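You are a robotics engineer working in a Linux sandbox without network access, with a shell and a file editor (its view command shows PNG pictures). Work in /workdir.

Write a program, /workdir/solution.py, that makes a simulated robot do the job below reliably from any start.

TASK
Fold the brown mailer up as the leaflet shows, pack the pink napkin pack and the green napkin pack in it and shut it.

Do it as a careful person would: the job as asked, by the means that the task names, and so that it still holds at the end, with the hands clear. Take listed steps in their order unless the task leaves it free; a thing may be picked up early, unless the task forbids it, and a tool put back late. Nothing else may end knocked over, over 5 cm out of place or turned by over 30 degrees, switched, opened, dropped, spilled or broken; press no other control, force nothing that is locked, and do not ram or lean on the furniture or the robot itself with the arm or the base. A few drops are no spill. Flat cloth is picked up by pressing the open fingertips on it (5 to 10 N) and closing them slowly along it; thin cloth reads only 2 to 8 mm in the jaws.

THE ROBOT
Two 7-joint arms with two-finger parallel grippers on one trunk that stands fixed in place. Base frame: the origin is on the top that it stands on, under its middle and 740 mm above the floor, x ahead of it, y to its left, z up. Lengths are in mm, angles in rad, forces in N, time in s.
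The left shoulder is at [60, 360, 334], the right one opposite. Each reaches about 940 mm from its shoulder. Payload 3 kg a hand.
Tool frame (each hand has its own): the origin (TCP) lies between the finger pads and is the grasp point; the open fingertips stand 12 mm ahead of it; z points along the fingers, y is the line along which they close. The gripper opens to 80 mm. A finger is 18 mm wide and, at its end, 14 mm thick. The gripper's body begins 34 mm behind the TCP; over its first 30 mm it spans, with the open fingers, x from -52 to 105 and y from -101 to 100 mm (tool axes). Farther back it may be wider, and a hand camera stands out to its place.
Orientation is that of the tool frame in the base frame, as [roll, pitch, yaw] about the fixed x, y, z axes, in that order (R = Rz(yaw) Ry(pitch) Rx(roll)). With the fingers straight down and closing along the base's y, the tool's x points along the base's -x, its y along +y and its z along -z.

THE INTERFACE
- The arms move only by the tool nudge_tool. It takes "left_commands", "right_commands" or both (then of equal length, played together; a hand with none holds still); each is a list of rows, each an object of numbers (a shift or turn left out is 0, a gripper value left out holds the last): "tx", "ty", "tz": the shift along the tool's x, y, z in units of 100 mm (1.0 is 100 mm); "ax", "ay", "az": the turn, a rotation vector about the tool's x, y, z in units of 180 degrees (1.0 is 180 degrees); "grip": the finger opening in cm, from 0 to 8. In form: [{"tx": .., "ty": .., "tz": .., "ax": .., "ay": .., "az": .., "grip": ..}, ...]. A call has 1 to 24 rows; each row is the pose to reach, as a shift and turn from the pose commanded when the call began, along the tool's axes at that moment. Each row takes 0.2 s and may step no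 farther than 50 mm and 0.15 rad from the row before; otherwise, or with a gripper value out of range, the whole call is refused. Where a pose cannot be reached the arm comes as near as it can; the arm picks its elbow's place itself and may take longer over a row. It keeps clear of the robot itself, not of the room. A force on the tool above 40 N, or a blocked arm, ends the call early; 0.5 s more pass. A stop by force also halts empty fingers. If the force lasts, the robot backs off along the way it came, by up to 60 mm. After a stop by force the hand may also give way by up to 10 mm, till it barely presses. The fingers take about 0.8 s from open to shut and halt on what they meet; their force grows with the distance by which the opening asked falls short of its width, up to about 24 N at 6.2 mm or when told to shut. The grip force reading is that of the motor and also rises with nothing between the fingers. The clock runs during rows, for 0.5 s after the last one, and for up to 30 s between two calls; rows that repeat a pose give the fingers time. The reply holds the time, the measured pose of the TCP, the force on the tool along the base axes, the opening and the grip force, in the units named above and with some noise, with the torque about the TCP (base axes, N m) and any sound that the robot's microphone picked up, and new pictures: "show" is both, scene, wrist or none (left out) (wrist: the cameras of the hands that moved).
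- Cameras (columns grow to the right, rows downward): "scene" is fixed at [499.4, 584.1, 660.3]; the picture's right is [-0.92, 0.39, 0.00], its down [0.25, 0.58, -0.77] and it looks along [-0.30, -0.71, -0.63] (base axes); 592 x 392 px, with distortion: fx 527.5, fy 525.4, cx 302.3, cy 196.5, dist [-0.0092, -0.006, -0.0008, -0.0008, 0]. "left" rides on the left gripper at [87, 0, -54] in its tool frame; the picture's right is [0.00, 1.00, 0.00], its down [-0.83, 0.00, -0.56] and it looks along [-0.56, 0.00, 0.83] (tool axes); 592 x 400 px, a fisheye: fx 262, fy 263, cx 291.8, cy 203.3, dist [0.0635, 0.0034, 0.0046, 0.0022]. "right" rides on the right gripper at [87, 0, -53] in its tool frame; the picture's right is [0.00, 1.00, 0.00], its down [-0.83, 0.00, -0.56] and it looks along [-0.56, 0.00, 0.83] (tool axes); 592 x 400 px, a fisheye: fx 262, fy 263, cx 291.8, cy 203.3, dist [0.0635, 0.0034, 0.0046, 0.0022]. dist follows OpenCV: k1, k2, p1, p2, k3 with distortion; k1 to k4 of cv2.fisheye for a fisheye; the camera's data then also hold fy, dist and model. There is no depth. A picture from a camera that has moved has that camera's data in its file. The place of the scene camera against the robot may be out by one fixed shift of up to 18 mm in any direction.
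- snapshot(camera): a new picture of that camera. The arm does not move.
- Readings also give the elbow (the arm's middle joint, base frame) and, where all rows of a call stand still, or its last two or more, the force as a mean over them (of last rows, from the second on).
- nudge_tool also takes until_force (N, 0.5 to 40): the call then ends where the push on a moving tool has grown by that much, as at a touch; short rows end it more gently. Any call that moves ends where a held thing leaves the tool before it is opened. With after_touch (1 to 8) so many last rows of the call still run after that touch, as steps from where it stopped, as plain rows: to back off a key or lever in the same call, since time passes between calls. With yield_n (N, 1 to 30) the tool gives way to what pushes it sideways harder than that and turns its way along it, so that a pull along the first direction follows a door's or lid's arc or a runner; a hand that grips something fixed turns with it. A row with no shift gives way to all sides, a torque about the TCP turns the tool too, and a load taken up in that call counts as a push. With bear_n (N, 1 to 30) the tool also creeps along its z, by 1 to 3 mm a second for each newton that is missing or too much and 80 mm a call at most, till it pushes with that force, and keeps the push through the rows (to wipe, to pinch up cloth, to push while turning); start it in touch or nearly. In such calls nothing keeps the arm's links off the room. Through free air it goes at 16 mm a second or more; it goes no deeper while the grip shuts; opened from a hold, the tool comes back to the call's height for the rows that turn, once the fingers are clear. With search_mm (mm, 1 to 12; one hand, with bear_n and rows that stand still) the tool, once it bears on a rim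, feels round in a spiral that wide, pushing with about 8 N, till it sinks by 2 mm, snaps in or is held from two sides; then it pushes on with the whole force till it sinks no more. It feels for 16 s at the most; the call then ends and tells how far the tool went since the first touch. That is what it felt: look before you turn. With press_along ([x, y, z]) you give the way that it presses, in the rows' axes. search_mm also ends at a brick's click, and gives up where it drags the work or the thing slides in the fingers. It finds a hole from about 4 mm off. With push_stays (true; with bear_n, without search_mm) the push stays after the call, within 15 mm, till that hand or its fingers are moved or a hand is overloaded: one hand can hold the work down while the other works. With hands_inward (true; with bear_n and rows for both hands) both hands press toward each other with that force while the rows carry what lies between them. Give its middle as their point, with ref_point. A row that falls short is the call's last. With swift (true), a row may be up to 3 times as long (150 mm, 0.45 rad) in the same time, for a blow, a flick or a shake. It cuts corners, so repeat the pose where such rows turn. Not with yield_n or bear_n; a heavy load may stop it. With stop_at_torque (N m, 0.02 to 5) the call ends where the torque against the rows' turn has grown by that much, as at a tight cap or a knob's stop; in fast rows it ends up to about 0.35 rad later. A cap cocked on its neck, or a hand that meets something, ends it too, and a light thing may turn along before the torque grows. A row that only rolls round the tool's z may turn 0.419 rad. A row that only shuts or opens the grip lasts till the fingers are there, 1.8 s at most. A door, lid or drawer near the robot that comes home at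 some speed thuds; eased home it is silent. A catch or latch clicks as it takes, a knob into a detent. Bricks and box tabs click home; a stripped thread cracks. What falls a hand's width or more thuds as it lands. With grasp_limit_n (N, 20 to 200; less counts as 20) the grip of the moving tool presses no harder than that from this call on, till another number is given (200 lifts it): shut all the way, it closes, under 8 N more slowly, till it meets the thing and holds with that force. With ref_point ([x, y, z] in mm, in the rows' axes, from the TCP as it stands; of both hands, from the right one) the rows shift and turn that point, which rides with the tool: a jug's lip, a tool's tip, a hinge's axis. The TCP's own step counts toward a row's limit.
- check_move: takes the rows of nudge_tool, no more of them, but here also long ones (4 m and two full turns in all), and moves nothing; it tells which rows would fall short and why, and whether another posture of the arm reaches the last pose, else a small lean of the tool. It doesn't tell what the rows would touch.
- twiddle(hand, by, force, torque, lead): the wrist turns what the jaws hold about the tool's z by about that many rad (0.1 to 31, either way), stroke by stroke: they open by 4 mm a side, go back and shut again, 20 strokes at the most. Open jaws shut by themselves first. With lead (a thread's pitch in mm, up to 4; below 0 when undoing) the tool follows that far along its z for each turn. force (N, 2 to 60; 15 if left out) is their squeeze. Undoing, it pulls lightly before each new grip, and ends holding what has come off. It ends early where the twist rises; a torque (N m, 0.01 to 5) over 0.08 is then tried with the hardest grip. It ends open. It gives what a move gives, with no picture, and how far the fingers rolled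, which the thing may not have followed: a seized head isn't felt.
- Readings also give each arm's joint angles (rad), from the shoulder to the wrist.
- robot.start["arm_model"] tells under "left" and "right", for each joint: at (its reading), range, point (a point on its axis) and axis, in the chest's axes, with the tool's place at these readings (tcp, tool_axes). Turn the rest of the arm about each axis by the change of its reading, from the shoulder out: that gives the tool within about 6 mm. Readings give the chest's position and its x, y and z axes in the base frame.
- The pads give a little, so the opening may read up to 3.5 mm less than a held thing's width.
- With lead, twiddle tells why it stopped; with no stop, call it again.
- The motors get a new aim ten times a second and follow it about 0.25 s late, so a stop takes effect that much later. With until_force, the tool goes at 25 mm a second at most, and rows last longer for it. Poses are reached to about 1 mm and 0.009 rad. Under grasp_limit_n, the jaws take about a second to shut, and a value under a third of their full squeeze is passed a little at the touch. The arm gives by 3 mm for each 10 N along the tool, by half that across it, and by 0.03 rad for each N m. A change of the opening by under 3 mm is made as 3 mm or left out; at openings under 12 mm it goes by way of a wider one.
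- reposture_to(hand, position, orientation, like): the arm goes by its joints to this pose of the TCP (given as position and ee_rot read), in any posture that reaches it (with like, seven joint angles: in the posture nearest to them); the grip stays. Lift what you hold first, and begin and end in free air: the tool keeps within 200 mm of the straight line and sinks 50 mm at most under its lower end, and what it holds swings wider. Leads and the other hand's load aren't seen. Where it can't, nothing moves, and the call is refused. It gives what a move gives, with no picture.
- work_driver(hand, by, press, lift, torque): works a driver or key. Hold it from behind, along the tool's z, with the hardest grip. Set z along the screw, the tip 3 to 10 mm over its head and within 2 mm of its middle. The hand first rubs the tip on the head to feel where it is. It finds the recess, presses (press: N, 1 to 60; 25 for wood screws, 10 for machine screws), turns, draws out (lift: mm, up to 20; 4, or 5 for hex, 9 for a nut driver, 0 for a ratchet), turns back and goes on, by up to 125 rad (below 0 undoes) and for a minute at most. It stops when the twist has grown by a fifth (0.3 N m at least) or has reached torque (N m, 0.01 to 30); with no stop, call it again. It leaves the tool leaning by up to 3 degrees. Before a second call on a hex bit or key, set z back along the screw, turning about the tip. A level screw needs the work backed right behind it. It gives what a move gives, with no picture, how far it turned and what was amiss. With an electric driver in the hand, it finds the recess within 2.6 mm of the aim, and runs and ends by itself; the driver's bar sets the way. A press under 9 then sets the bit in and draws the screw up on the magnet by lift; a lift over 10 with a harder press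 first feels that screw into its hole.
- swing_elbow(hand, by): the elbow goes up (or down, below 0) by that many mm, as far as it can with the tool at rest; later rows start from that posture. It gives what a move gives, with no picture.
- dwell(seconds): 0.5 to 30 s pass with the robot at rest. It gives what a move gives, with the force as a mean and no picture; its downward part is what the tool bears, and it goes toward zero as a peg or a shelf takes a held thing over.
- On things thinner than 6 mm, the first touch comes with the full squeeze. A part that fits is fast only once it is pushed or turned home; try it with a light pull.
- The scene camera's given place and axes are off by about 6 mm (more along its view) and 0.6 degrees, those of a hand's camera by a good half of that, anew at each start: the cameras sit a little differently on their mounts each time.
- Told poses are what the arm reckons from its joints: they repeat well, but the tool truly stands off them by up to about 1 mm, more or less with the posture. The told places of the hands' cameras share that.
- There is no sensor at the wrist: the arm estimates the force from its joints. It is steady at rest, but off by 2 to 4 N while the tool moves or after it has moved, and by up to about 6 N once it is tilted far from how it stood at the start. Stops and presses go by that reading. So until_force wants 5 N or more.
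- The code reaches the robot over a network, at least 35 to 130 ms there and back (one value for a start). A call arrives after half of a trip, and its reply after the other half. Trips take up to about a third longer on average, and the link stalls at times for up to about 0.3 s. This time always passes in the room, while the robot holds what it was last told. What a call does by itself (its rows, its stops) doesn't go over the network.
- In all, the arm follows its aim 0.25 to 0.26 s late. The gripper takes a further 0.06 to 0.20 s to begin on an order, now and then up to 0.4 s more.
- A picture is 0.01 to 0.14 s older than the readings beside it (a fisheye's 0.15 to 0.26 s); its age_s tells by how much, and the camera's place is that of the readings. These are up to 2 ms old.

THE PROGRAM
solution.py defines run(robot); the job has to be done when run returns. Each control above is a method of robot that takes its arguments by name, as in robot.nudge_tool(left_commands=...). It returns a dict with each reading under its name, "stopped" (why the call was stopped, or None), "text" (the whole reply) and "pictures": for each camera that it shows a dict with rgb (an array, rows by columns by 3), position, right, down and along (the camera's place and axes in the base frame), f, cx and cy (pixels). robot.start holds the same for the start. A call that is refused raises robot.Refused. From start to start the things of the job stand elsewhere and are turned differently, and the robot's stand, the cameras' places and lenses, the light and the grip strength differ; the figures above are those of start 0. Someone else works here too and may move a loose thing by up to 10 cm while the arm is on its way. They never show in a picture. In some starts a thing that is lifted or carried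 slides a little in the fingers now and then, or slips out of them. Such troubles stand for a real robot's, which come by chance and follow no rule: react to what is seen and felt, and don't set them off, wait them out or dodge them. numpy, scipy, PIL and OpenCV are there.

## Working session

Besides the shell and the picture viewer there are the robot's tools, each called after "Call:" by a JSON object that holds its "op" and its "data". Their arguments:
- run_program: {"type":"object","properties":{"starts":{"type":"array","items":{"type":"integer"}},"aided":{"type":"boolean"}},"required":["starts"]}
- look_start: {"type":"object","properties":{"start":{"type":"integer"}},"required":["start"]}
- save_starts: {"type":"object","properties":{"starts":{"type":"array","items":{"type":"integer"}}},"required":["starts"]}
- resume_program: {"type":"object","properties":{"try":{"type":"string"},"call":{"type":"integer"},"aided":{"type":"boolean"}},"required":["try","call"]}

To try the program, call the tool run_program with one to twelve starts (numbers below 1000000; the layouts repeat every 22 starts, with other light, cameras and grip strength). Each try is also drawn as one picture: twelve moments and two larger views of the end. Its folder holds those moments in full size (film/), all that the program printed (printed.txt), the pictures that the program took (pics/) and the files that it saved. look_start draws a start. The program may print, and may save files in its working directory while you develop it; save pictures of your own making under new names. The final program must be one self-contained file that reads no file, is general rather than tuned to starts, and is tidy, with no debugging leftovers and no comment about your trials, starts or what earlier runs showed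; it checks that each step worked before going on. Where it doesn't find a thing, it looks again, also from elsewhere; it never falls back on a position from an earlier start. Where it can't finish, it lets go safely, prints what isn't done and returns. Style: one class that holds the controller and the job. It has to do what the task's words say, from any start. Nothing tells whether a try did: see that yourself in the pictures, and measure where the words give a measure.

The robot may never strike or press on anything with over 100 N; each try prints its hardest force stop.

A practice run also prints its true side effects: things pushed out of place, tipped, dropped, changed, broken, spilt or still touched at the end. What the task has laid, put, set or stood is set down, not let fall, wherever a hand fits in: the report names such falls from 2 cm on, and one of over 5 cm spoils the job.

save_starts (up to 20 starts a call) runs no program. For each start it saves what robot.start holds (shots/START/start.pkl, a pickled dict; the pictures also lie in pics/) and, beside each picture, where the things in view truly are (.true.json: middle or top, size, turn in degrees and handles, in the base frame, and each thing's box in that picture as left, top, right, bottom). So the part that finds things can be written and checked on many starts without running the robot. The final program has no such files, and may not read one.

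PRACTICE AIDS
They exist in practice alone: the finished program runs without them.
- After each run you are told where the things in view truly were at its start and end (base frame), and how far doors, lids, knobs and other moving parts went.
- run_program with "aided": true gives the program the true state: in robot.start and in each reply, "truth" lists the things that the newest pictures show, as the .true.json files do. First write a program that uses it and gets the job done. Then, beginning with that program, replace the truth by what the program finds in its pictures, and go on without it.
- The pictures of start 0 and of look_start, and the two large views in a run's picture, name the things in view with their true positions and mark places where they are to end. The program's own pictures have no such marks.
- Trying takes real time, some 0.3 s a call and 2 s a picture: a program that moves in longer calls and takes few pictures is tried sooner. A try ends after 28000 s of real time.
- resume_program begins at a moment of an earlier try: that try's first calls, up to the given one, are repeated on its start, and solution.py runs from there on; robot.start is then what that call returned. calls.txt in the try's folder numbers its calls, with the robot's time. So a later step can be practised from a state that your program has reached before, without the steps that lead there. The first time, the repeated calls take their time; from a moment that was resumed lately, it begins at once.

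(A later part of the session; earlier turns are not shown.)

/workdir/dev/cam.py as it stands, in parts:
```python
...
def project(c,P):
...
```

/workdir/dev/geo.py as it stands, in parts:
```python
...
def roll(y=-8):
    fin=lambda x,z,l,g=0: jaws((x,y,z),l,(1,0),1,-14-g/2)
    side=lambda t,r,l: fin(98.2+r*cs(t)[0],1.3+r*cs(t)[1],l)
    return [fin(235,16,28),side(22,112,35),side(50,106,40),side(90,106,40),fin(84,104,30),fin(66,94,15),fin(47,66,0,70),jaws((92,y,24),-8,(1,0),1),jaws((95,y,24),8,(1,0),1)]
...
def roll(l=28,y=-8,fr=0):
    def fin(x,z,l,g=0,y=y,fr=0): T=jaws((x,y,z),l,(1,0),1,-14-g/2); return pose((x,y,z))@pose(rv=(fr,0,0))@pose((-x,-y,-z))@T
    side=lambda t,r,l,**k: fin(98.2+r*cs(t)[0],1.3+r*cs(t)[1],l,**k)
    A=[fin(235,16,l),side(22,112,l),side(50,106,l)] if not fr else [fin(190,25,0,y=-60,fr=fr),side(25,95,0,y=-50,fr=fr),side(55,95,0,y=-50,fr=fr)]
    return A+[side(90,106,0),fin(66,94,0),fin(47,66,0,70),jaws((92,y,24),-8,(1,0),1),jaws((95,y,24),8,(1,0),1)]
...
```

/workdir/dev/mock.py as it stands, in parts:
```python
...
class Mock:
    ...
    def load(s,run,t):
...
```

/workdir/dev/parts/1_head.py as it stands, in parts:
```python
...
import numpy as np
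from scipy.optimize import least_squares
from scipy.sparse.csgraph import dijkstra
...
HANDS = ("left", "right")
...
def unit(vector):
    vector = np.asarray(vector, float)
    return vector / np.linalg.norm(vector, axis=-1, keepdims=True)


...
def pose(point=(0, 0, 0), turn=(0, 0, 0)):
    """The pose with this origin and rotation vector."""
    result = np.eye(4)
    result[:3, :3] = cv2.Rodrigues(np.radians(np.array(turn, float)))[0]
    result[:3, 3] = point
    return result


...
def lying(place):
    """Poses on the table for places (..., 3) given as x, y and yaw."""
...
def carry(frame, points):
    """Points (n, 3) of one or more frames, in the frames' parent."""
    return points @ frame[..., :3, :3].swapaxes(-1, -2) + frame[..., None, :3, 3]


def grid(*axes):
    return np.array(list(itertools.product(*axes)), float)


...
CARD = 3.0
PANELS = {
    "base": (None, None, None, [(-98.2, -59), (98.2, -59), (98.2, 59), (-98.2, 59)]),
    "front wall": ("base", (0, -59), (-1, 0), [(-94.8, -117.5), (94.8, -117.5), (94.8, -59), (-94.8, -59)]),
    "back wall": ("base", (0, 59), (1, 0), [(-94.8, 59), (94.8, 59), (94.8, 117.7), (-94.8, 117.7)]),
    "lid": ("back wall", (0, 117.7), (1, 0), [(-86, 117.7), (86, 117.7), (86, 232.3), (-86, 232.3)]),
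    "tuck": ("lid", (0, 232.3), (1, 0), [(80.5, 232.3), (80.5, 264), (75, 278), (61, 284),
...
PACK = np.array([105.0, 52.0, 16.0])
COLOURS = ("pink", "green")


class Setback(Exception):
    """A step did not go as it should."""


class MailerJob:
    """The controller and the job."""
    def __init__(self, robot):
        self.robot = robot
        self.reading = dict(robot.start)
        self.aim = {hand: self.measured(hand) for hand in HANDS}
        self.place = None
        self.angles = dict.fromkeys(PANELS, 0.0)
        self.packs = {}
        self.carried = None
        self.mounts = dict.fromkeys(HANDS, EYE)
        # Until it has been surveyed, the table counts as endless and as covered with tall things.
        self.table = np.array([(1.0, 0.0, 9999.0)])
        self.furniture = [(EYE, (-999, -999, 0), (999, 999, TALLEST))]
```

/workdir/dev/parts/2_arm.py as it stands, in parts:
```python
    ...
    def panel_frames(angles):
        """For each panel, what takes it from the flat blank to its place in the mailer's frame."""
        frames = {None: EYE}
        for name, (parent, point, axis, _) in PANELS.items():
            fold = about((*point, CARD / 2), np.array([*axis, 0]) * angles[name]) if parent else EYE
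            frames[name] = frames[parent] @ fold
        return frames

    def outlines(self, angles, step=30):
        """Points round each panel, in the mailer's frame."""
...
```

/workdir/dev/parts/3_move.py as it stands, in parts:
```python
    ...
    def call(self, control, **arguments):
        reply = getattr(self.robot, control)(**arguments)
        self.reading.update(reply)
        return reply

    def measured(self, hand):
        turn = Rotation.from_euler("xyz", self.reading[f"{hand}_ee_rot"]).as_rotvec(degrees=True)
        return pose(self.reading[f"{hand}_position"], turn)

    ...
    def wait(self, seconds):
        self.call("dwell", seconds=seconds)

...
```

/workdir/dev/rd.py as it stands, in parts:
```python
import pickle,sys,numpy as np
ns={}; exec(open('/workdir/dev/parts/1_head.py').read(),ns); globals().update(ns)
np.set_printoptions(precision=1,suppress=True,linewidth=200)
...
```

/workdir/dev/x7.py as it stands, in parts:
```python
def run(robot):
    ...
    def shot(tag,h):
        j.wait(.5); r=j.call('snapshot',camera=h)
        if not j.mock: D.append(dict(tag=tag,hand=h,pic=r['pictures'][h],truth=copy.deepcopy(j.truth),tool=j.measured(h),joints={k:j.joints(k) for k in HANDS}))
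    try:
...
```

View /workdir/v/a.png

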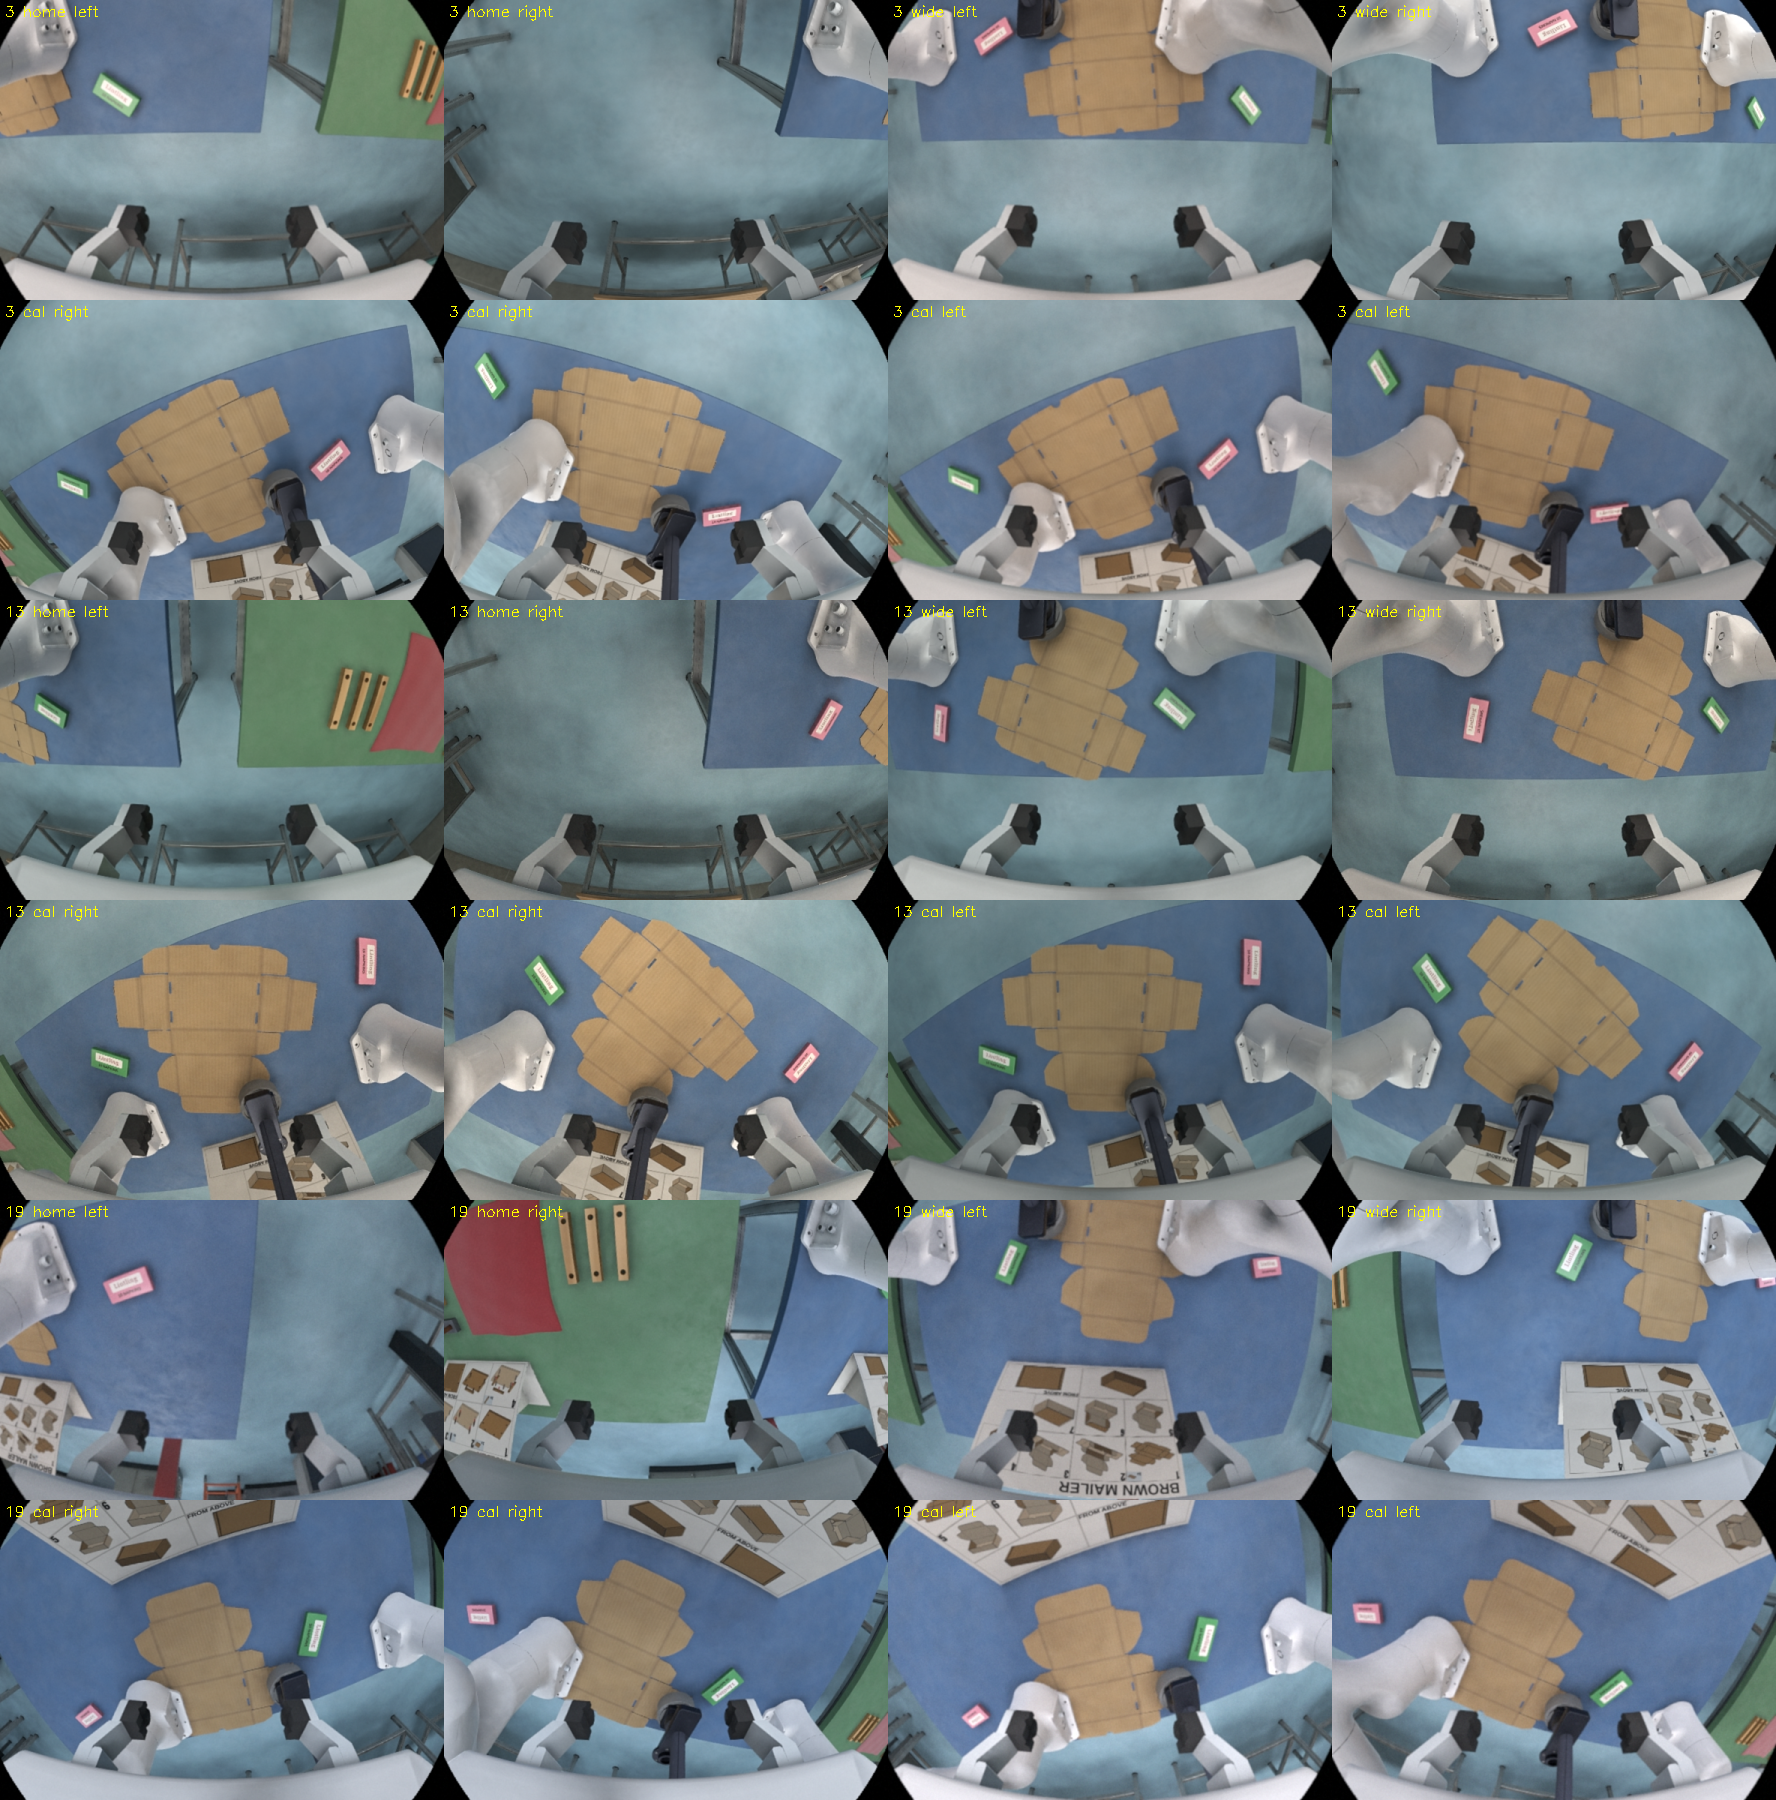

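```bash
cd /workdir/dev; cat > t6.py <<'E'
import sys,time,pickle,json,glob,numpy as np,cam
exec(''.join(open(f).read() for f in sorted(glob.glob('parts/*.py'))))
np.set_printoptions(precision=2,suppress=True,linewidth=220)
EDGES=[415,392,405,298,448,390,392,408,298,335,340,398,298,392,350,402,298,438,455,650,650,358]
def uv(pic,P):
    px=cam.project(pic,P).round().astype(int); ok=(px>5).all(1)&(px[:,0]<587)&(px[:,1]<300); c=pic['rgb'][px[ok,1],px[ok,0]].astype(float)+2
    if len(c)<3: return np.full(3,np.nan)
    return np.median(np.c_[np.log(c[:,0]/c[:,1]),np.log(c[:,2]/c[:,1]),c.mean(1)/100],0)
for s in (0,3,8,13,14,15,17,19,20,27):
    D=pickle.load(open('/workdir/runs/040_start%d/shots.pkl'%s,'rb')); T=D[-1]['truth']; e=EDGES[s%22]
    F=lambda n:lying([*T[n]['centre'][:2],T[n]['yaw']])
    for d in (D[2],D[3],D[4],D[7]):
        p=d['pic']; t=uv(p,grid(np.linspace(150,min(e,380)-20,8),np.linspace(-440,440,30),[0])[np.abs(grid(np.linspace(150,e-20,8),np.linspace(-440,440,30),[0])[:,1]-T['brown mailer']['centre'][1])>240])
        o=[uv(p,carry(F('brown mailer'),grid(range(-80,81,20),range(-100,200,20),[3]))),uv(p,grid([e+15,e+30],np.linspace(-440,440,30),[0]))]
        o+=[uv(p,carry(F(c+' napkin pack'),np.vstack([grid([-47,47],range(-20,21,5),[16]),grid(range(-45,46,10),[-22,22],[16])]))) for c in COLOURS]
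        c=p['rgb'][385:398,250:340].reshape(-1,3).mean(0); o.append(np.array([np.log(c[0]/c[1]),np.log(c[2]/c[1]),c.mean()/100]))
        print('%2d'%s,d['hand'][0],'tab',t,*[n+str(x-[*t[:2],0]) for n,x in zip(('card','floor','pink','green','palm'),o)])
E
python3 t6.py
```

```text
 0 l tab [-0.21  0.21  1.  ] card[ 0.39 -0.52  1.27] floor[ 0.04 -0.17  1.34] pink[ 0.52 -0.13  1.54] green[-0.18 -0.56  1.26] palm[ 0.11 -0.19  1.07]
 0 r tab [-0.23  0.21  1.16] card[ 0.4  -0.52  1.49] floor[ 0.05 -0.18  1.52] pink[ 0.43 -0.08  1.44] green[-0.22 -0.6   1.28] palm[ 0.14 -0.21  1.3 ]
 0 r tab [-0.23  0.2   1.24] card[ 0.4  -0.52  1.51] floor[ 0.03 -0.18  1.63] pink[ 0.61 -0.13  1.76] green[-0.22 -0.6   1.41] palm[ 0.25 -0.27  1.28]
 0 l tab [-0.22  0.22  1.04] card[ 0.4  -0.52  1.3 ] floor[ 0.05 -0.18  1.4 ] pink[ 0.58 -0.13  1.61] green[-0.21 -0.57  1.19] palm[ 0.1  -0.2   1.29]
 3 l tab [-0.19  0.22  1.16] card[ 0.39 -0.53  1.36] floor[ 0.05 -0.18  1.48] pink[ 0.59 -0.14  1.77] green[-0.08 -0.3   1.29] palm[ 0.17 -0.22  1.4 ]
 3 r tab [-0.22  0.23  1.2 ] card[ 0.39 -0.52  1.46] floor[ 0.04 -0.17  1.55] pink[ 0.56 -0.14  1.85] green[-0.09 -0.35  1.56] palm[ 0.06 -0.19  0.96]
 3 r tab [-0.23  0.23  1.17] card[ 0.4  -0.53  1.32] floor[ 0.06 -0.18  1.49] pink[ 0.54 -0.13  1.67] green[-0.12 -0.28  0.78] palm[ 0.27 -0.3   1.48]
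 3 l tab [-0.19  0.22  1.09] card[ 0.4  -0.53  1.26] floor[ 0.05 -0.18  1.33] pink[ 0.4  -0.16  1.27] green[-0.11 -0.52  1.25] palm[ 0.19 -0.21  1.15]
 8 l tab [-0.28  0.26  1.12] card[ 0.4  -0.51  1.29] floor[ 0.05 -0.18  1.39] pink[ 0.59 -0.13  1.73] green[-0.04 -0.37  1.24] palm[ 0.06 -0.19  1.04]
 8 r tab [-0.24  0.23  1.3 ] card[ 0.38 -0.51  1.51] floor[ 0.04 -0.17  1.67] pink[ 0.46 -0.15  2.2 ] green[ 0.23 -0.24  1.74] palm[ 0.09 -0.2   1.18]
 8 r tab [-0.2   0.2   1.32] card[ 0.35 -0.48  1.43] floor[ 0.01 -0.14  1.66] pink[ 0.53 -0.09  1.87] green[nan nan nan] palm[ 0.09 -0.1   1.4 ]
 8 l tab [-0.28  0.26  1.11] card[ 0.41 -0.51  1.24] floor[ 0.05 -0.17  1.37] pink[ 0.37 -0.09  1.5 ] green[-0.13 -0.39  1.15] palm[ 0.05 -0.08  1.05]
13 l tab [-0.25  0.22  1.01] card[ 0.39 -0.52  1.25] floor[ 0.04 -0.18  1.35] pink[ 0.58 -0.13  1.56] green[-0.06 -0.38  1.41] palm[ 0.22 -0.23  1.47]
13 r tab [-0.19  0.19  1.03] card[ 0.39 -0.52  1.31] floor[ 0.04 -0.17  1.4 ] pink[ 0.55 -0.13  1.5 ] green[-0.24 -0.6   0.95] palm[ 0.02 -0.18  0.93]
13 r tab [-0.2   0.19  1.05] card[ 0.4  -0.53  1.34] floor[ 0.04 -0.18  1.38] pink[ 0.56 -0.11  1.56] green[-0.26 -0.65  0.91] palm[ 0.2  -0.25  1.56]
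13 l tab [-0.26  0.22  1.06] card[ 0.4  -0.52  1.28] floor[ 0.05 -0.18  1.41] pink[ 0.47 -0.09  1.45] green[-0.16 -0.5   1.15] palm[ 0.2  -0.23  1.27]
14 l tab [-0.23  0.22  1.01] card[ 0.39 -0.52  1.15] floor[ 0.02 -0.17  1.29] pink[ 0.56 -0.13  1.5 ] green[-0.15 -0.52  1.21] palm[ 0.   -0.16  0.78]
14 r tab [-0.25  0.22  1.  ] card[ 0.41 -0.52  1.21] floor[ 0.03 -0.18  1.29] pink[ 0.55 -0.13  1.6 ] green[-0.23 -0.62  0.95] palm[ 0.19 -0.23  1.07]
14 r tab [-0.26  0.23  0.96] card[ 0.42 -0.53  1.13] floor[ 0.05 -0.18  1.23] pink[ 0.62 -0.14  1.56] green[-0.12 -0.35  1.03] palm[ 0.23 -0.25  1.07]
14 l tab [-0.24  0.23  0.98] card[ 0.41 -0.52  1.15] floor[ 0.04 -0.18  1.31] pink[ 0.58 -0.14  1.67] green[-0.24 -0.62  1.08] palm[ 0.14 -0.21  1.  ]
15 l tab [-0.21  0.21  1.01] card[ 0.39 -0.52  1.28] floor[ 0.05 -0.18  1.4 ] pink[ 0.24 -0.02  1.04] green[-0.16 -0.54  1.32] palm[ 0.18 -0.22  1.32]
15 r tab [-0.2  0.2  0.9] card[ 0.41 -0.54  1.16] floor[ 0.06 -0.18  1.26] pink[ 0.57 -0.15  1.54] green[-0.2  -0.48  1.03] palm[ 0.13 -0.21  1.04]
15 r tab [-0.2   0.2   0.95] card[ 0.41 -0.53  1.2 ] floor[ 0.04 -0.18  1.29] pink[ 0.59 -0.12  1.32] green[-0.2  -0.6   1.16] palm[ 0.26 -0.28  1.11]
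15 l tab [-0.22  0.21  0.95] card[ 0.41 -0.53  1.25] floor[ 0.06 -0.18  1.4 ] pink[ 0.55 -0.13  1.54] green[-0.18 -0.48  1.11] palm[ 0.18 -0.22  1.18]
17 l tab [-0.21  0.23  1.2 ] card[ 0.38 -0.51  1.55] floor[ 0.04 -0.17  1.57] pink[ 0.53 -0.14  1.9 ] green[-0.14 -0.34  1.19] palm[ 0.07 -0.18  1.23]
17 r tab [-0.23  0.25  1.16] card[ 0.4  -0.52  1.5 ] floor[ 0.07 -0.19  1.5 ] pink[ 0.55 -0.13  1.76] green[-0.18 -0.54  1.07] palm[ 0.21 -0.22  1.6 ]
17 r tab [-0.23  0.26  0.99] card[ 0.4  -0.53  1.26] floor[ 0.06 -0.18  1.21] pink[ 0.59 -0.14  1.5 ] green[-0.19 -0.44  0.93] palm[ 0.23 -0.26  1.2 ]
17 l tab [-0.23  0.24  1.12] card[ 0.4  -0.52  1.43] floor[ 0.06 -0.19  1.45] pink[ 0.57 -0.14  1.69] green[-0.25 -0.59  1.1 ] palm[ 0.26 -0.3   1.47]
19 l tab [-0.23  0.27  1.14] card[ 0.4  -0.51  1.25] floor[nan nan nan] pink[ 0.57 -0.13  1.63] green[-0.23 -0.59  1.21] palm[ 0.25 -0.28  1.47]
19 r tab [-0.26  0.28  1.29] card[ 0.38 -0.49  1.46] floor[nan nan nan] pink[ 0.22 -0.18  2.08] green[-0.12 -0.33  1.27] palm[ 0.21 -0.21  1.72]
19 r tab [-0.27  0.29  1.09] card[ 0.4  -0.51  1.27] floor[nan nan nan] pink[ 0.55 -0.13  1.71] green[-0.19 -0.33  1.06] palm[ 0.23 -0.24  1.69]
19 l tab [-0.23  0.27  1.23] card[ 0.4  -0.51  1.39] floor[ 0.28 -0.28  0.36] pink[ 0.58 -0.13  1.81] green[-0.23 -0.53  1.23] palm[ 0.11 -0.17  0.93]
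20 l tab [-0.22  0.2   1.09] card[ 0.39 -0.51  1.39] floor[nan nan nan] pink[ 0.46 -0.15  1.99] green[-0.08 -0.37  1.35] palm[ 0.16 -0.18  1.41]
20 r tab [-0.19  0.16  1.25] card[ 0.39 -0.52  1.5 ] floor[nan nan nan] pink[ 0.47 -0.14  2.12] green[-0.09 -0.43  1.63] palm[ 0.22 -0.25  1.71]
20 r tab [-0.19  0.16  1.22] card[ 0.4  -0.52  1.46] floor[ 0.04 -0.17  0.98] pink[ 0.5  -0.13  2.09] green[-0.18 -0.55  1.47] palm[ 0.13 -0.19  0.91]
20 l tab [-0.22  0.2   1.19] card[ 0.39 -0.52  1.42] floor[nan nan nan] pink[ 0.45 -0.15  2.16] green[-0.13 -0.54  1.39] palm[ 0.1 -0.2  1.1]
27 l tab [-0.16  0.13  1.08] card[ 0.38 -0.52  1.36] floor[ 0.04 -0.17  1.37] pink[ 0.51 -0.12  1.68] green[-0.05 -0.45  1.58] palm[ 0.01 -0.17  0.9 ]
27 r tab [-0.17  0.12  1.22] card[ 0.38 -0.52  1.59] floor[ 0.03 -0.17  1.64] pink[ 0.51 -0.13  2.  ] green[-0.08 -0.47  1.75] palm[ 0.16 -0.21  1.56]
27 r tab [-0.18  0.12  1.15] card[ 0.39 -0.52  1.47] floor[ 0.04 -0.17  1.54] pink[ 0.49 -0.1   1.75] green[-0.16 -0.54  1.48] palm[ 0.22 -0.25  1.53]
27 l tab [-0.16  0.13  1.08] card[ 0.39 -0.53  1.31] floor[ 0.04 -0.17  1.4 ] pink[ 0.57 -0.13  1.81] green[-0.1  -0.51  1.5 ] palm[ 0.21 -0.27  1.52]
```

```bash
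cd /workdir/dev; cat > parts/4_see.py <<'E'
    # ---------------------------------------------------------------- seeing

    def shoot(self, hand):
        self.wait(0.5)
        return self.develop(hand, self.call("snapshot", camera=hand)["pictures"][hand])

    def develop(self, hand, picture):
        """A picture with its camera's pose and with the kind of each pixel, told by its colour."""
        frame = np.eye(4)
        frame[:3] = np.column_stack([picture[key] for key in ("right", "down", "along", "position")])
        rgb = picture["rgb"].astype(np.float32)
        shot = {**picture, "hand": hand, "frame": frame, "rgb": rgb}
        smooth = cv2.GaussianBlur(rgb, (0, 0), 0.8) + 2
        tint = np.log(smooth[..., [0, 2]] / smooth[..., [1]])
        if hand not in self.table_tints:
            near = self.sample(tint, self.project(shot, grid(range(0, 280, 10), range(-700, 701, 10), [0])))
            blueness = near[:, 1] - near[:, 0]
            self.table_tints[hand] = np.median(near[blueness > np.percentile(blueness, 90) - 0.1], 0)
        tint -= self.table_tints[hand]
        shot["kind"] = np.argmin([np.linalg.norm(tint - own, axis=-1) for own in TINTS], 0).astype(np.uint8) + 1
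        shot["kind"][smooth.max(-1) < 30] = UNSEEN
        return shot

    def project(self, shot, points, mount=None):
        """The pixels at which a hand's fisheye camera shows points (..., 3)."""
        frame = shot["frame"] @ (self.mounts[shot["hand"]] if mount is None else mount)
        local = (points - frame[:3, 3]) @ frame[:3, :3]
        off = np.hypot(local[..., 0], local[..., 1]) + 1e-9
        angle = np.arctan2(off, local[..., 2])
        scale = angle * np.polyval([*shot["dist"][3::-1], 1], angle ** 2) / off
        return local[..., :2] * scale[..., None] * (shot["f"], shot["fy"]) + (shot["cx"], shot["cy"])

    @staticmethod
    def sample(image, pixels):
        """An image's values at pixels (..., 2): blended if they are floats, and 0 outside of it."""
        order = int(image.dtype.kind == "f")
        layers = [map_coordinates(layer, np.moveaxis(pixels[..., ::-1], -1, 0), order=order)
                  for layer in np.moveaxis(np.atleast_3d(image), -1, 0)]
        return np.stack(layers, -1) if image.ndim == 3 else layers[0]

    @staticmethod
    def rings(outline, thickness):
        """Points round the lower and the upper face of a flat thing."""
        corners = np.array([*outline, outline[0]], float)
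        way = np.append(0, np.linalg.norm(np.diff(corners, axis=0), axis=1).cumsum())
        steps = np.sort(np.append(way[:-1], np.linspace(0, way[-1], 65 - len(way))[:-1] + 1))
        ring = [np.interp(steps, way, values) for values in corners.T]
        return np.array([np.column_stack([*ring, np.full(len(steps), z)]) for z in (0, thickness)])

    def mailer_rings(self, place, angles):
        frames = self.panel_frames(angles)
        return carry(lying(place) @ np.array([[frames[name]] for name in PANELS]), self.blank_rings)

    @staticmethod
    def silhouette(shot, rings):
        """The pixels that flat things (n, 2 faces, k, 2) cover."""
        mask = np.zeros(shot["kind"].shape, np.uint8)
        for faces in np.round(np.clip(rings, -2000, 2000) * 16).astype(np.int32):
            for face in (*faces, np.vstack([faces[0, :1], faces[1]])):
                cv2.fillPoly(mask, [face], 1, shift=4)
        return mask

    def edge_matches(self, shot, rings, kinds, reach):
        """Which points of the rings lie on the silhouette's edge, where it is seen, and its normals."""
        inner, outer = kinds
        along = np.roll(rings, -1, -2) - np.roll(rings, 1, -2)
        normals = unit(along[..., ::-1] * (1, -1) + 1e-9)
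        normals *= np.sign((normals * (rings - rings.mean(-2, keepdims=True))).sum((-1, -2), keepdims=True))
        points, normals = rings.reshape(-1, 2), normals.reshape(-1, 2)
        mask = self.silhouette(shot, rings)
        index = np.flatnonzero(self.sample(mask, points + 1.3 * normals) + self.sample(mask, points + 4 * normals) == 0)
        steps = np.arange(-reach - 2, reach + 2.1, 0.5)
        kind = self.sample(shot["kind"], points[index, None] + steps[:, None] * normals[index, None])
        edges = np.isin(kind[:, :-8], inner) & np.isin(kind[:, 8:], outer)
        nearest = np.where(edges, np.abs(steps[4:-4]), 99).argmin(1)
        edges &= np.abs(np.arange(edges.shape[1]) - nearest[:, None]) < 8
        seen = edges.sum(1) > 1
        index, edges = index[seen], edges[seen]
        points, normals = points[index], normals[index]
        points = points + normals * (edges @ steps[4:-4] / edges.sum(1))[:, None]
        colours = self.sample(shot["rgb"], points[:, None] + np.linspace(-2, 2, 9)[:, None] * normals[:, None])
        change = colours[:, :1] - colours[:, -1:]
        change -= change.mean(-1, keepdims=True)
        share = ((colours - colours[:, -1:]) * change).sum(-1) / ((change ** 2).sum(-1) + 1e-6)
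        return index, points + normals * (np.clip(share, 0, 1).sum(1, keepdims=True) / 2 - 2.25), normals

    def fit(self, shots, kinds, drawn, guess, spread, reaches=(12, 6, 3)):
        """The values, near guess, for which the silhouette drawn(values, shot) meets the edges seen."""
        def misfit(values):
            errors = [((drawn(values, shot).reshape(-1, 2)[index] - points) * normals).sum(-1)
                      for shot, (index, points, normals) in zip(shots, matches)]
            return np.concatenate([*errors, 2 * (values - guess) / spread])

        values = guess = np.array(guess, float)
        for reach in reaches:
            matches = [self.edge_matches(shot, drawn(values, shot), kinds, reach) for shot in shots]
            values = least_squares(misfit, values, loss="cauchy", f_scale=reach / 4, x_scale=spread, max_nfev=6).x
        self.debug = (matches, misfit(values))
        return values

    def mismatch(self, shot, rings, kinds):
        """The share of a silhouette in which the picture belies it."""
        mask = self.silhouette(shot, self.project(shot, rings))
        inner, outer = (np.isin(shot["kind"], kind) for kind in kinds)
        blobs = cv2.connectedComponents(inner.astype(np.uint8))[1]
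        inner &= np.isin(blobs, blobs[inner & (mask > 0)])
        disc = np.ones((5, 5), np.uint8)
        wrong = (outer & (cv2.erode(mask, disc) > 0)) | (inner & (cv2.dilate(mask, disc) == 0))
        return (wrong.sum() + 1) / (inner[mask > 0].sum() + 1)

    def search_mailer(self, shots, middle, angles):
        """The place near middle at which most of the mailer's outline falls on card."""
        points = np.vstack(list(self.outlines(angles, 70).values()))
        worth = [cv2.GaussianBlur((shot["kind"] == BROWN) - 2 * np.isin(shot["kind"], ROOM).astype(np.float32), (0, 0), 4)
                 for shot in shots]
        best = np.append(middle, 0)
        for span, step, turn in ((200, 20, 180), (24, 6, 12)):
            shifts = np.arange(-span, span + 1, step)
            places = best + grid(shifts, shifts, np.linspace(-turn, turn, 37 if turn > 90 else 9))
            at = carry(lying(places), points)
            best = places[np.argmax(sum(self.sample(image, self.project(shot, at)).sum(1)
                                        for image, shot in zip(worth, shots)))]
        return best

    def calibrate(self, shots):
        """Find the flat blank, and how the cameras sit on the hands."""
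        def mount(values, hand):
            own = values[3:].reshape(2, 6)[HANDS.index(hand)]
            return pose(own[:3], own[3:])

        flat = self.mailer_rings((0, 0, 0), self.angles)
        values = self.fit(
            shots, (BROWN, ROOM), lambda values, shot: self.project(
                shot, carry(lying(values[:3]), flat), mount(values, shot["hand"])),
            [*self.place] + [0] * 12, [50, 50, 20] + [4, 4, 4, 0.4, 0.4, 0.4] * 2, (12, 6, 3, 3))
        self.place, self.mounts = values[:3], {hand: mount(values, hand) for hand in HANDS}

E
python3 - <<'E'
p='/workdir/dev/parts/1_head.py'; s=open(p).read()
s=s.replace('''from scipy.optimize''','''from scipy.ndimage import map_coordinates
from scipy.optimize''')
s=s.replace('''COLOURS = ("pink", "green")
''','''COLOURS = ("pink", "green")

# The kinds of pixels, and their tints: log(red / green) and log(blue / green), less the table's.
UNSEEN, TABLE, FLOOR, WHITE, BROWN, PINK, GREEN = range(7)
TINTS = np.array([(0, 0), (0.04, -0.175), (0.19, -0.23), (0.39, -0.5), (0.48, -0.13), (-0.12, -0.45)], np.float32)
ROOM = (TABLE, FLOOR)
''')
s=s.replace('''        self.mounts = dict''','''        self.blank_rings = np.array([self.rings(outline, CARD) for *_, outline in PANELS.values()])
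        self.table_tints = {}
        self.mounts = dict''')
open(p,'w').write(s)
E
cat > vt.py <<'E'
import sys,time,pickle,json,glob,numpy as np
exec(''.join(open(f).read() for f in sorted(glob.glob('/workdir/dev/parts/*.py'))))
np.set_printoptions(precision=1,suppress=True,linewidth=220)
EDGES=[415,392,405,298,448,390,392,408,298,335,340,398,298,392,350,402,298,438,455,650,650,358]
class R: pass
def job(s=0):
    r=R(); r.start=pickle.load(open('/workdir/shots/%d/start.pkl'%(s%44),'rb')); return MailerJob(r)
PAL=np.array([(0,0,0),(160,80,30),(170,170,100),(255,255,255),(40,110,180),(200,100,255),(0,200,0)],np.uint8)
def tp(T,n='brown mailer'): return np.array([*T[n]['centre'][:2],T[n]['yaw']])
def tile(ims,n,f='/workdir/v/a.png'):
    ims=list(ims)
    while len(ims)%n: ims.append(ims[0]*0)
    cv2.imwrite(f,np.vstack([np.hstack(ims[i:i+n]) for i in range(0,len(ims),n)]))
E
cat > t6.py <<'E'
exec(open('vt.py').read())
ims=[]
for s in (0,3,8,13,14,15,17,19,20,27):
    D=pickle.load(open('/workdir/runs/040_start%d/shots.pkl'%s,'rb')); T=D[-1]['truth']; j=job(s); t=time.time()
    S=[j.develop(d['hand'],d['pic']) for d in D[2:]]; t1=time.time()
    j.place=j.search_mailer(S[:2],(200,0),j.angles); p0=j.place.copy(); t2=time.time()
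    j.calibrate(S); e=j.debug[1][:-15]
    print(s,np.round(j.table_tints['left']*100),p0-tp(T),j.place-tp(T),[np.r_[m[:3,3],Rotation.from_matrix(m[:3,:3]).as_rotvec(degrees=True)] for m in j.mounts.values()],'n%d mean%.2f mad%.2f'%(len(e),np.median(e),np.median(np.abs(e))),np.array([100*j.mismatch(x,j.mailer_rings(j.place,j.angles),(BROWN,ROOM)) for x in S]),'t %.1f %.1f %.1f'%(t1-t,t2-t1,time.time()-t2))
    if s in (3,19,27): ims+=[PAL[S[k]['kind']] for k in (0,2,5)]
tile(ims,3)
E
python3 t6.py
```

```text
0 [-21.  21.] [ -97.    3. -242.] [-109.9  -20.  -233.8] [array([-1.2, -2.6, 14.1,  0. ,  0.1, -1. ]), array([-22.8, -24.3,   3.3,  -3.2,   2.6,  -0. ])] n629 mean-0.04 mad1.25 [19.1 17.4 17.3 18.1 17.6 17.8] t 0.1 0.6 0.4
3 [-19.  22.] [-105.  -52. -106.] [ -91.8  -52.3 -105.1] [array([ 0.2,  2. , 13.1,  0.6,  0.6, -1.6]), array([ -4. , -34.9,   8.8,  -4. ,   1.4,  -0.8])] n478 mean-0.03 mad1.15 [16.2 15.7 21.3 20.  20.9 19.8] t 0.1 0.4 0.4
8 [-28.  26.] [-10.  30.   4.] [ 2.3 -1.6 -0.4] [array([ 4.1, -0.6,  7.7,  0. ,  0.4, -0.1]), array([ 2. ,  1.6, 11. , -0.1,  0.2,  0.2])] n2193 mean-0.03 mad0.55 [0.1 0.7 0.2 0.1 0.3 0.2] t 0.1 0.4 0.3
13 [-25.  23.] [ -95.  -24. -119.] [-116.6  -12.1 -126.8] [array([ 25.5, -15.4,   3. ,  -1.6,  -2.4,  -0.1]), array([ -3.8, -19.5,   3.9,  -1.8,   0. ,   0.6])] n638 mean-0.09 mad1.29 [17.6 19.8 18.4 17.7 18.8 19. ] t 0.1 0.4 0.4
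14 [-23.  22.] [-119.   45. -242.] [-122.3   20.3 -233. ] [array([-0.5,  3.8,  6.3,  0.6, -0.1,  0.1]), array([-0.6,  4.5,  4.8,  0.1, -0.2,  0. ])] n539 mean-0.05 mad1.10 [18.3 14.8 16.4 16.8 16.4 16.8] t 0.1 0.4 0.4
15 [-21.  21.] [-110.   48. -258.] [-104.3   57.2 -259.8] [array([  0.6, -18.8,   4.4,  -2.2,  -0.7,   1.5]), array([-0.6, -1.8, 17.1,  0.1,  0.6, -0.1])] n386 mean-0.03 mad1.00 [30.9 31.4 39.9 39.3 33.5 32.8] t 0.1 0.5 0.4
17 [-22.  24.] [ -34.   92. -241.] [ -46.9   94.  -237.7] [array([  1. , -53.7,   4.9,  -6. ,  -0.6,   0.2]), array([ 2.3,  0.6, 11.9,  0. , -0.7,  1.6])] n632 mean-0.08 mad1.15 [18.3 15.9 17.6 18.2 19.1 19.5] t 0.1 0.4 0.4
19 [-23.  28.] [ 34. -56. 109.] [ 57.  -50.2 106.8] [array([  0.4, -39.1,  20.2,  -4.4,   0. ,  -0. ]), array([ 0.8, -3.2, 10.2,  0. ,  0.2, -0. ])] n373 mean-0.10 mad1.23 [13.6 10.5 18.6 19.9 16.3 17.1] t 0.1 0.4 0.4
20 [-21.  19.] [ 69.  29. 240.] [ 82.3  26.3 244.6] [array([ 0.1, -8.6, -3.1, -1.1,  0. ,  0. ]), array([ 7.2, -0.1, -0.1, -0.1, -1.5,  2. ])] n427 mean0.04 mad1.15 [16.6 14.8 17.5 16.8 16.6 16.3] t 0.1 0.4 0.4
27 [-17.  13.] [-106.   30. -238.] [-115.6   29.2 -233.9] [array([ 0.9,  0.3, -0.3, -0. ,  0.1,  0.1]), array([-0. , -2.3, -2.8, -0.4,  0.3, -0.1])] n674 mean-0.12 mad1.32 [20.3 17.9 19.6 20.3 19.7 20.3] t 0.1 0.4 0.4
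```

View /workdir/v/a.png

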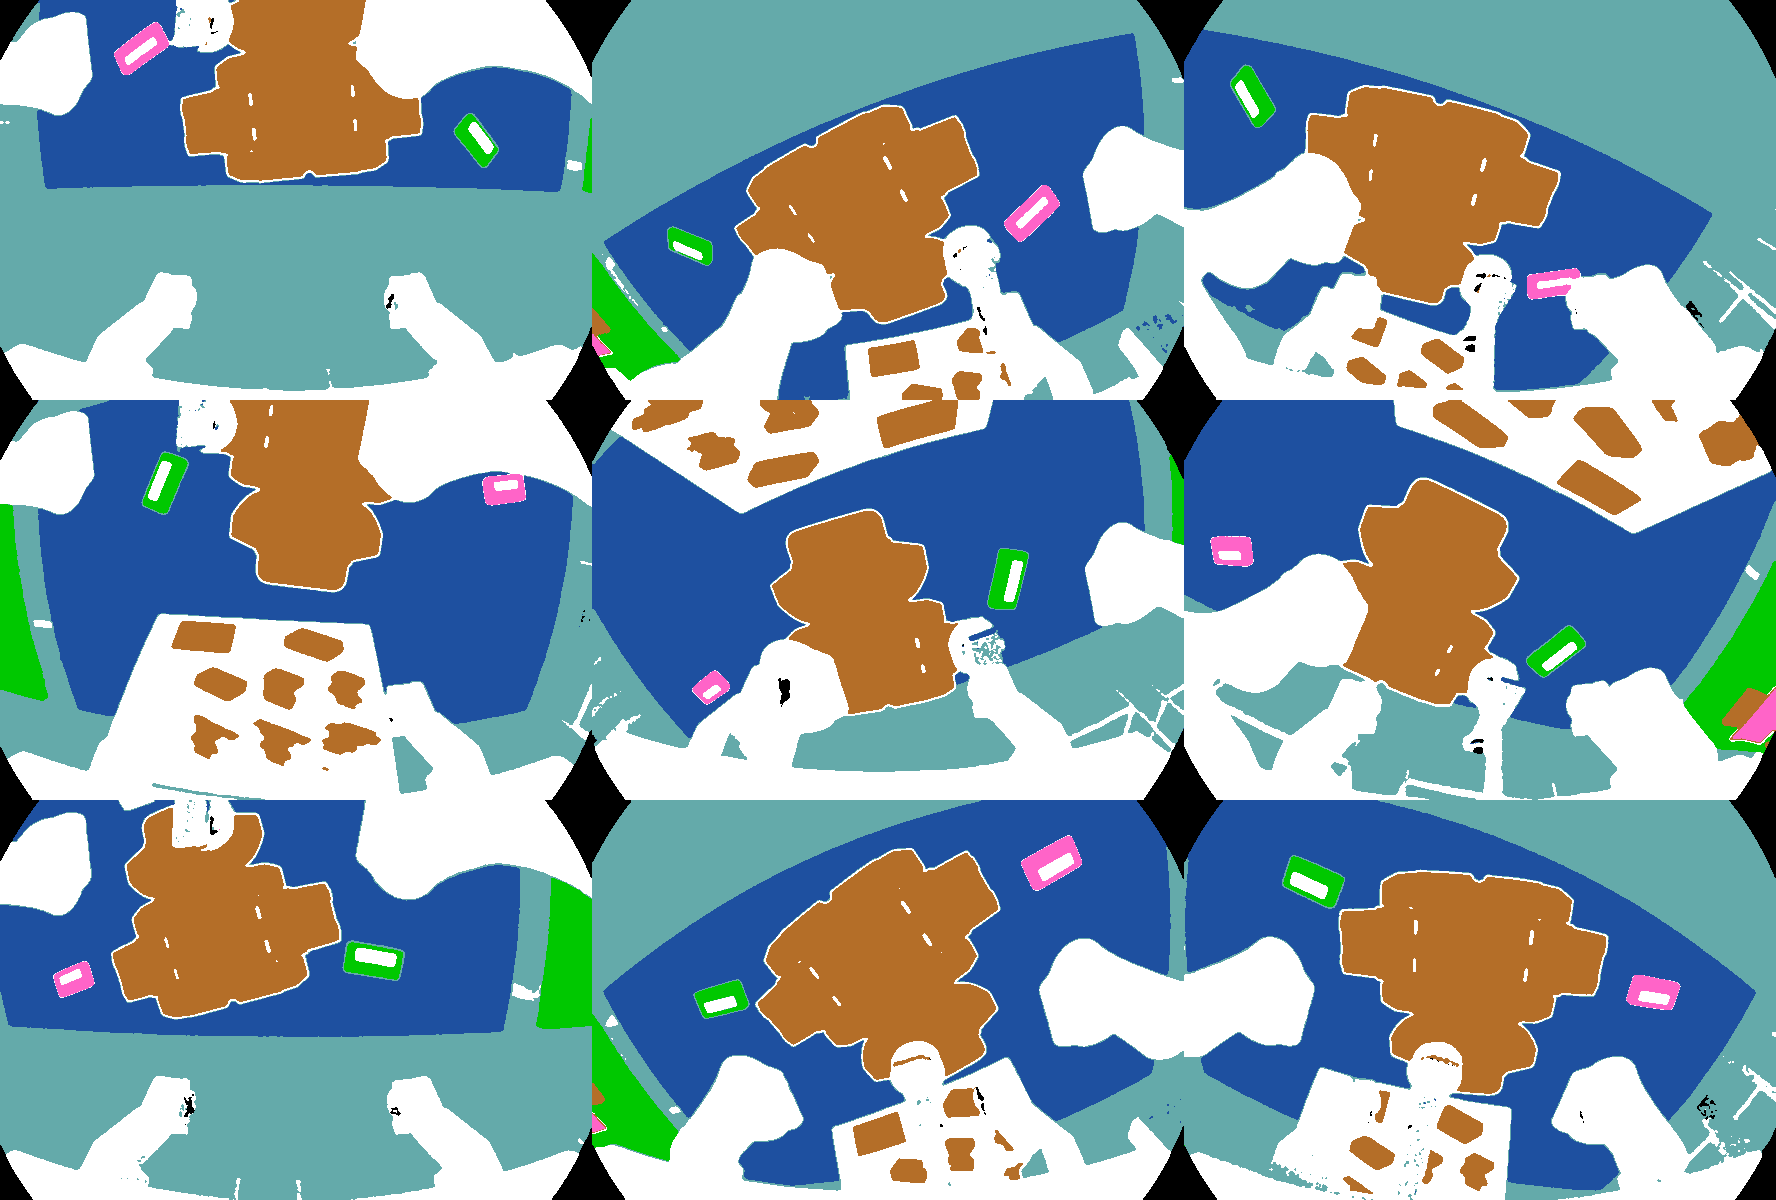

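```bash
cd /workdir/dev; python3 - <<'E'
p='parts/4_see.py'; s=open(p).read()
a=s.index('    def search_mailer'); b=s.index('    def calibrate')
s=s[:a]+'''    def search_mailer(self, shots, middle, angles):
        """The place near middle at which the mailer's silhouette covers the card seen best."""
        def best_of(places):
            at = carry(lying(places), points)
            return places[np.argmax(sum(self.sample(image, self.project(shot, at)).sum(1)
                                        for image, shot in zip(worth, shots)))]

        points = np.vstack(list(self.outlines(angles, 70).values()))
        worth = [cv2.GaussianBlur((shot["kind"] == BROWN) - 2 * np.isin(shot["kind"], ROOM).astype(np.float32),
                                  (0, 0), 4) for shot in shots]
        wide, narrow = range(-260, 261, 20), range(-15, 16, 5)
        places = [best_of(best_of(grid(wide, wide, [yaw]) + (*middle, 0)) + grid(narrow, narrow, (-4, 0, 4)))
                  for yaw in range(-180, 180, 12)]
        return min(places, key=lambda place: sum(
            self.mismatch(shot, self.mailer_rings(place, angles), (BROWN, ROOM)) for shot in shots))

'''+s[b:]
open(p,'w').write(s)
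E
cat >> t6.py <<'E'
E
sed -i 's/^    if s in (3,19,27).*$/    if s in (13,17,27): ims+=[(j,S[k]) for k in range(6)]/; s/^tile(ims,3)$//' t6.py; cat >> t6.py <<'E'
acc=[]
for j,sh in ims:
    X,Y=np.meshgrid(np.arange(-240,240,1/3),np.arange(300,-135,-1/3)); P=carry(lying(j.place),np.c_[X.ravel(),Y.ravel(),np.full(X.size,3.)]); px=j.project(sh,P).reshape(*X.shape,2).astype(np.float32)
    im=cv2.remap(sh['rgb'],px[...,0],px[...,1],cv2.INTER_CUBIC); k=cv2.remap(cv2.erode(np.isin(sh['kind'],(0,3)).astype(np.uint8),np.ones((4,4))),px[...,0],px[...,1],cv2.INTER_NEAREST,borderValue=1); im[k>0]=np.nan; acc.append(im[...,::-1].astype(np.float16))
im=np.nan_to_num(np.nanmean(np.array(acc),0,dtype=np.float32)); im=np.clip((im-60)*2,0,255).astype(np.uint8).copy()
for *_,o in PANELS.values(): cv2.polylines(im,[np.round((np.array(o)*[1,-1]+[240,300])*3*16).astype(np.int32)],True,(0,255,0),1,shift=4)
cv2.imwrite('/workdir/v/a.png',im)
E
python3 t6.py 2>&1 | grep -v Warn
```

```text
0 [-21.  21.] [ -1. -27.  -5.] [-0.3  1.3 -0.2] [array([ 1.2,  2. ,  6.9,  0.3, -0.2, -0.3]), array([-5.3, -1.5,  5.6, -0.1,  0.2,  0.2])] n3303 mean-0.21 mad0.46 [0.  0.1 0.1 0.1 0.1 0.1] t 0.2 0.8 0.4
3 [-19.  22.] [-15.  13.   8.] [ 0.8 -1.2 -0.2] [array([ 1.1, -2.9,  4.6, -0.4,  0.3, -0.3]), array([ 3.8, -8. , 11.9, -0.2,  0.5,  0.5])] n2383 mean-0.13 mad0.38 [0.1 0.  0.1 0.1 0.1 0.1] t 0.1 0.8 0.4
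8 [-28.  26.] [ -81.   93. -229.] [ -85.8   90.6 -230.9] [array([-0.6,  0.7,  3.1,  0.1,  1. , -0.1]), array([-1. , -9. ,  2.9, -1.7,  0.5,  0.3])] n639 mean-0.23 mad1.43 [14.6 11.2 15.9 17.9 17.1 18.7] t 0.1 0.6 0.4
13 [-25.  23.] [-10.  26.   7.] [-1.4 -0.5 -0.9] [array([ 0.9,  1. ,  2.3,  0.3, -0.1,  0.4]), array([ 2.2, -6.1,  6.6,  0.2, -0.8,  0.7])] n3386 mean-0.23 mad0.50 [0.  0.2 0.1 0.1 0.1 0.1] t 0.1 0.6 0.4
14 [-23.  22.] [-25.   5.   7.] [-0.1  0.7 -0.5] [array([ 1.3, -0.7, 10.9,  0.1, -0.4,  0.5]), array([-1.5,  0.5,  9.3, -0.3, -0.3,  0.9])] n2301 mean-0.14 mad0.43 [0.3 0.1 0.1 0.1 0.1 0.1] t 0.1 0.6 0.4
15 [-21.  21.] [ -74.  -61. -119.] [ -85.9  -55.7 -122.5] [array([ 0.4,  0.3,  6.7,  0.4, -0.2, -1. ]), array([ -2.5, -19.6,  11.1,  -2.3,   0.8,  -0.3])] n599 mean-0.06 mad1.12 [15.4 15.  17.2 15.8 17.2 16. ] t 0.1 0.7 0.4
17 [-22.  24.] [  5.  -5. -10.] [-1.5 -0.6 -0. ] [array([ 1.8, -4. ,  3.4, -0. ,  0. ,  0.2]), array([ 4. ,  2.5,  8.4,  0. , -0.6,  0.4])] n3626 mean-0.22 mad0.47 [0.  0.  0.1 0.1 0.1 0.1] t 0.1 0.6 0.4
19 [-23.  28.] [ 71. -41. 116.] [ 80.1 -33.1 111.5] [array([ 1.4, -8.6,  0.6, -0.9,  0.1, -0.2]), array([ 2.7, -6.5, -6.9, -1.2,  0.2,  0.5])] n446 mean-0.05 mad0.98 [11.2 11.  14.1 15.2 13.8 15.7] t 0.1 0.6 0.4
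20 [-21.  19.] [ 68.  34. 245.] [ 65.6  29.7 250.3] [array([ 2.3, -1.1, 16.4,  0.1, -0.8,  0.4]), array([-2. , -3.1, 18.6,  0. , -0.1,  1.9])] n457 mean0.06 mad1.19 [17.1 14.8 19.3 18.5 19.6 18. ] t 0.1 0.6 0.4
27 [-17.  13.] [ 0.  0. 11.] [ 0.3  0.8 -0.1] [array([-0.5, -0.8,  9.1,  0. ,  0.2, -0.2]), array([ 2.4, -1.6,  5.3, -0.2,  0.2, -0. ])] n3375 mean-0.19 mad0.41 [0.5 0.  0.1 0.1 0.1 0.1] t 0.1 0.6 0.4
```

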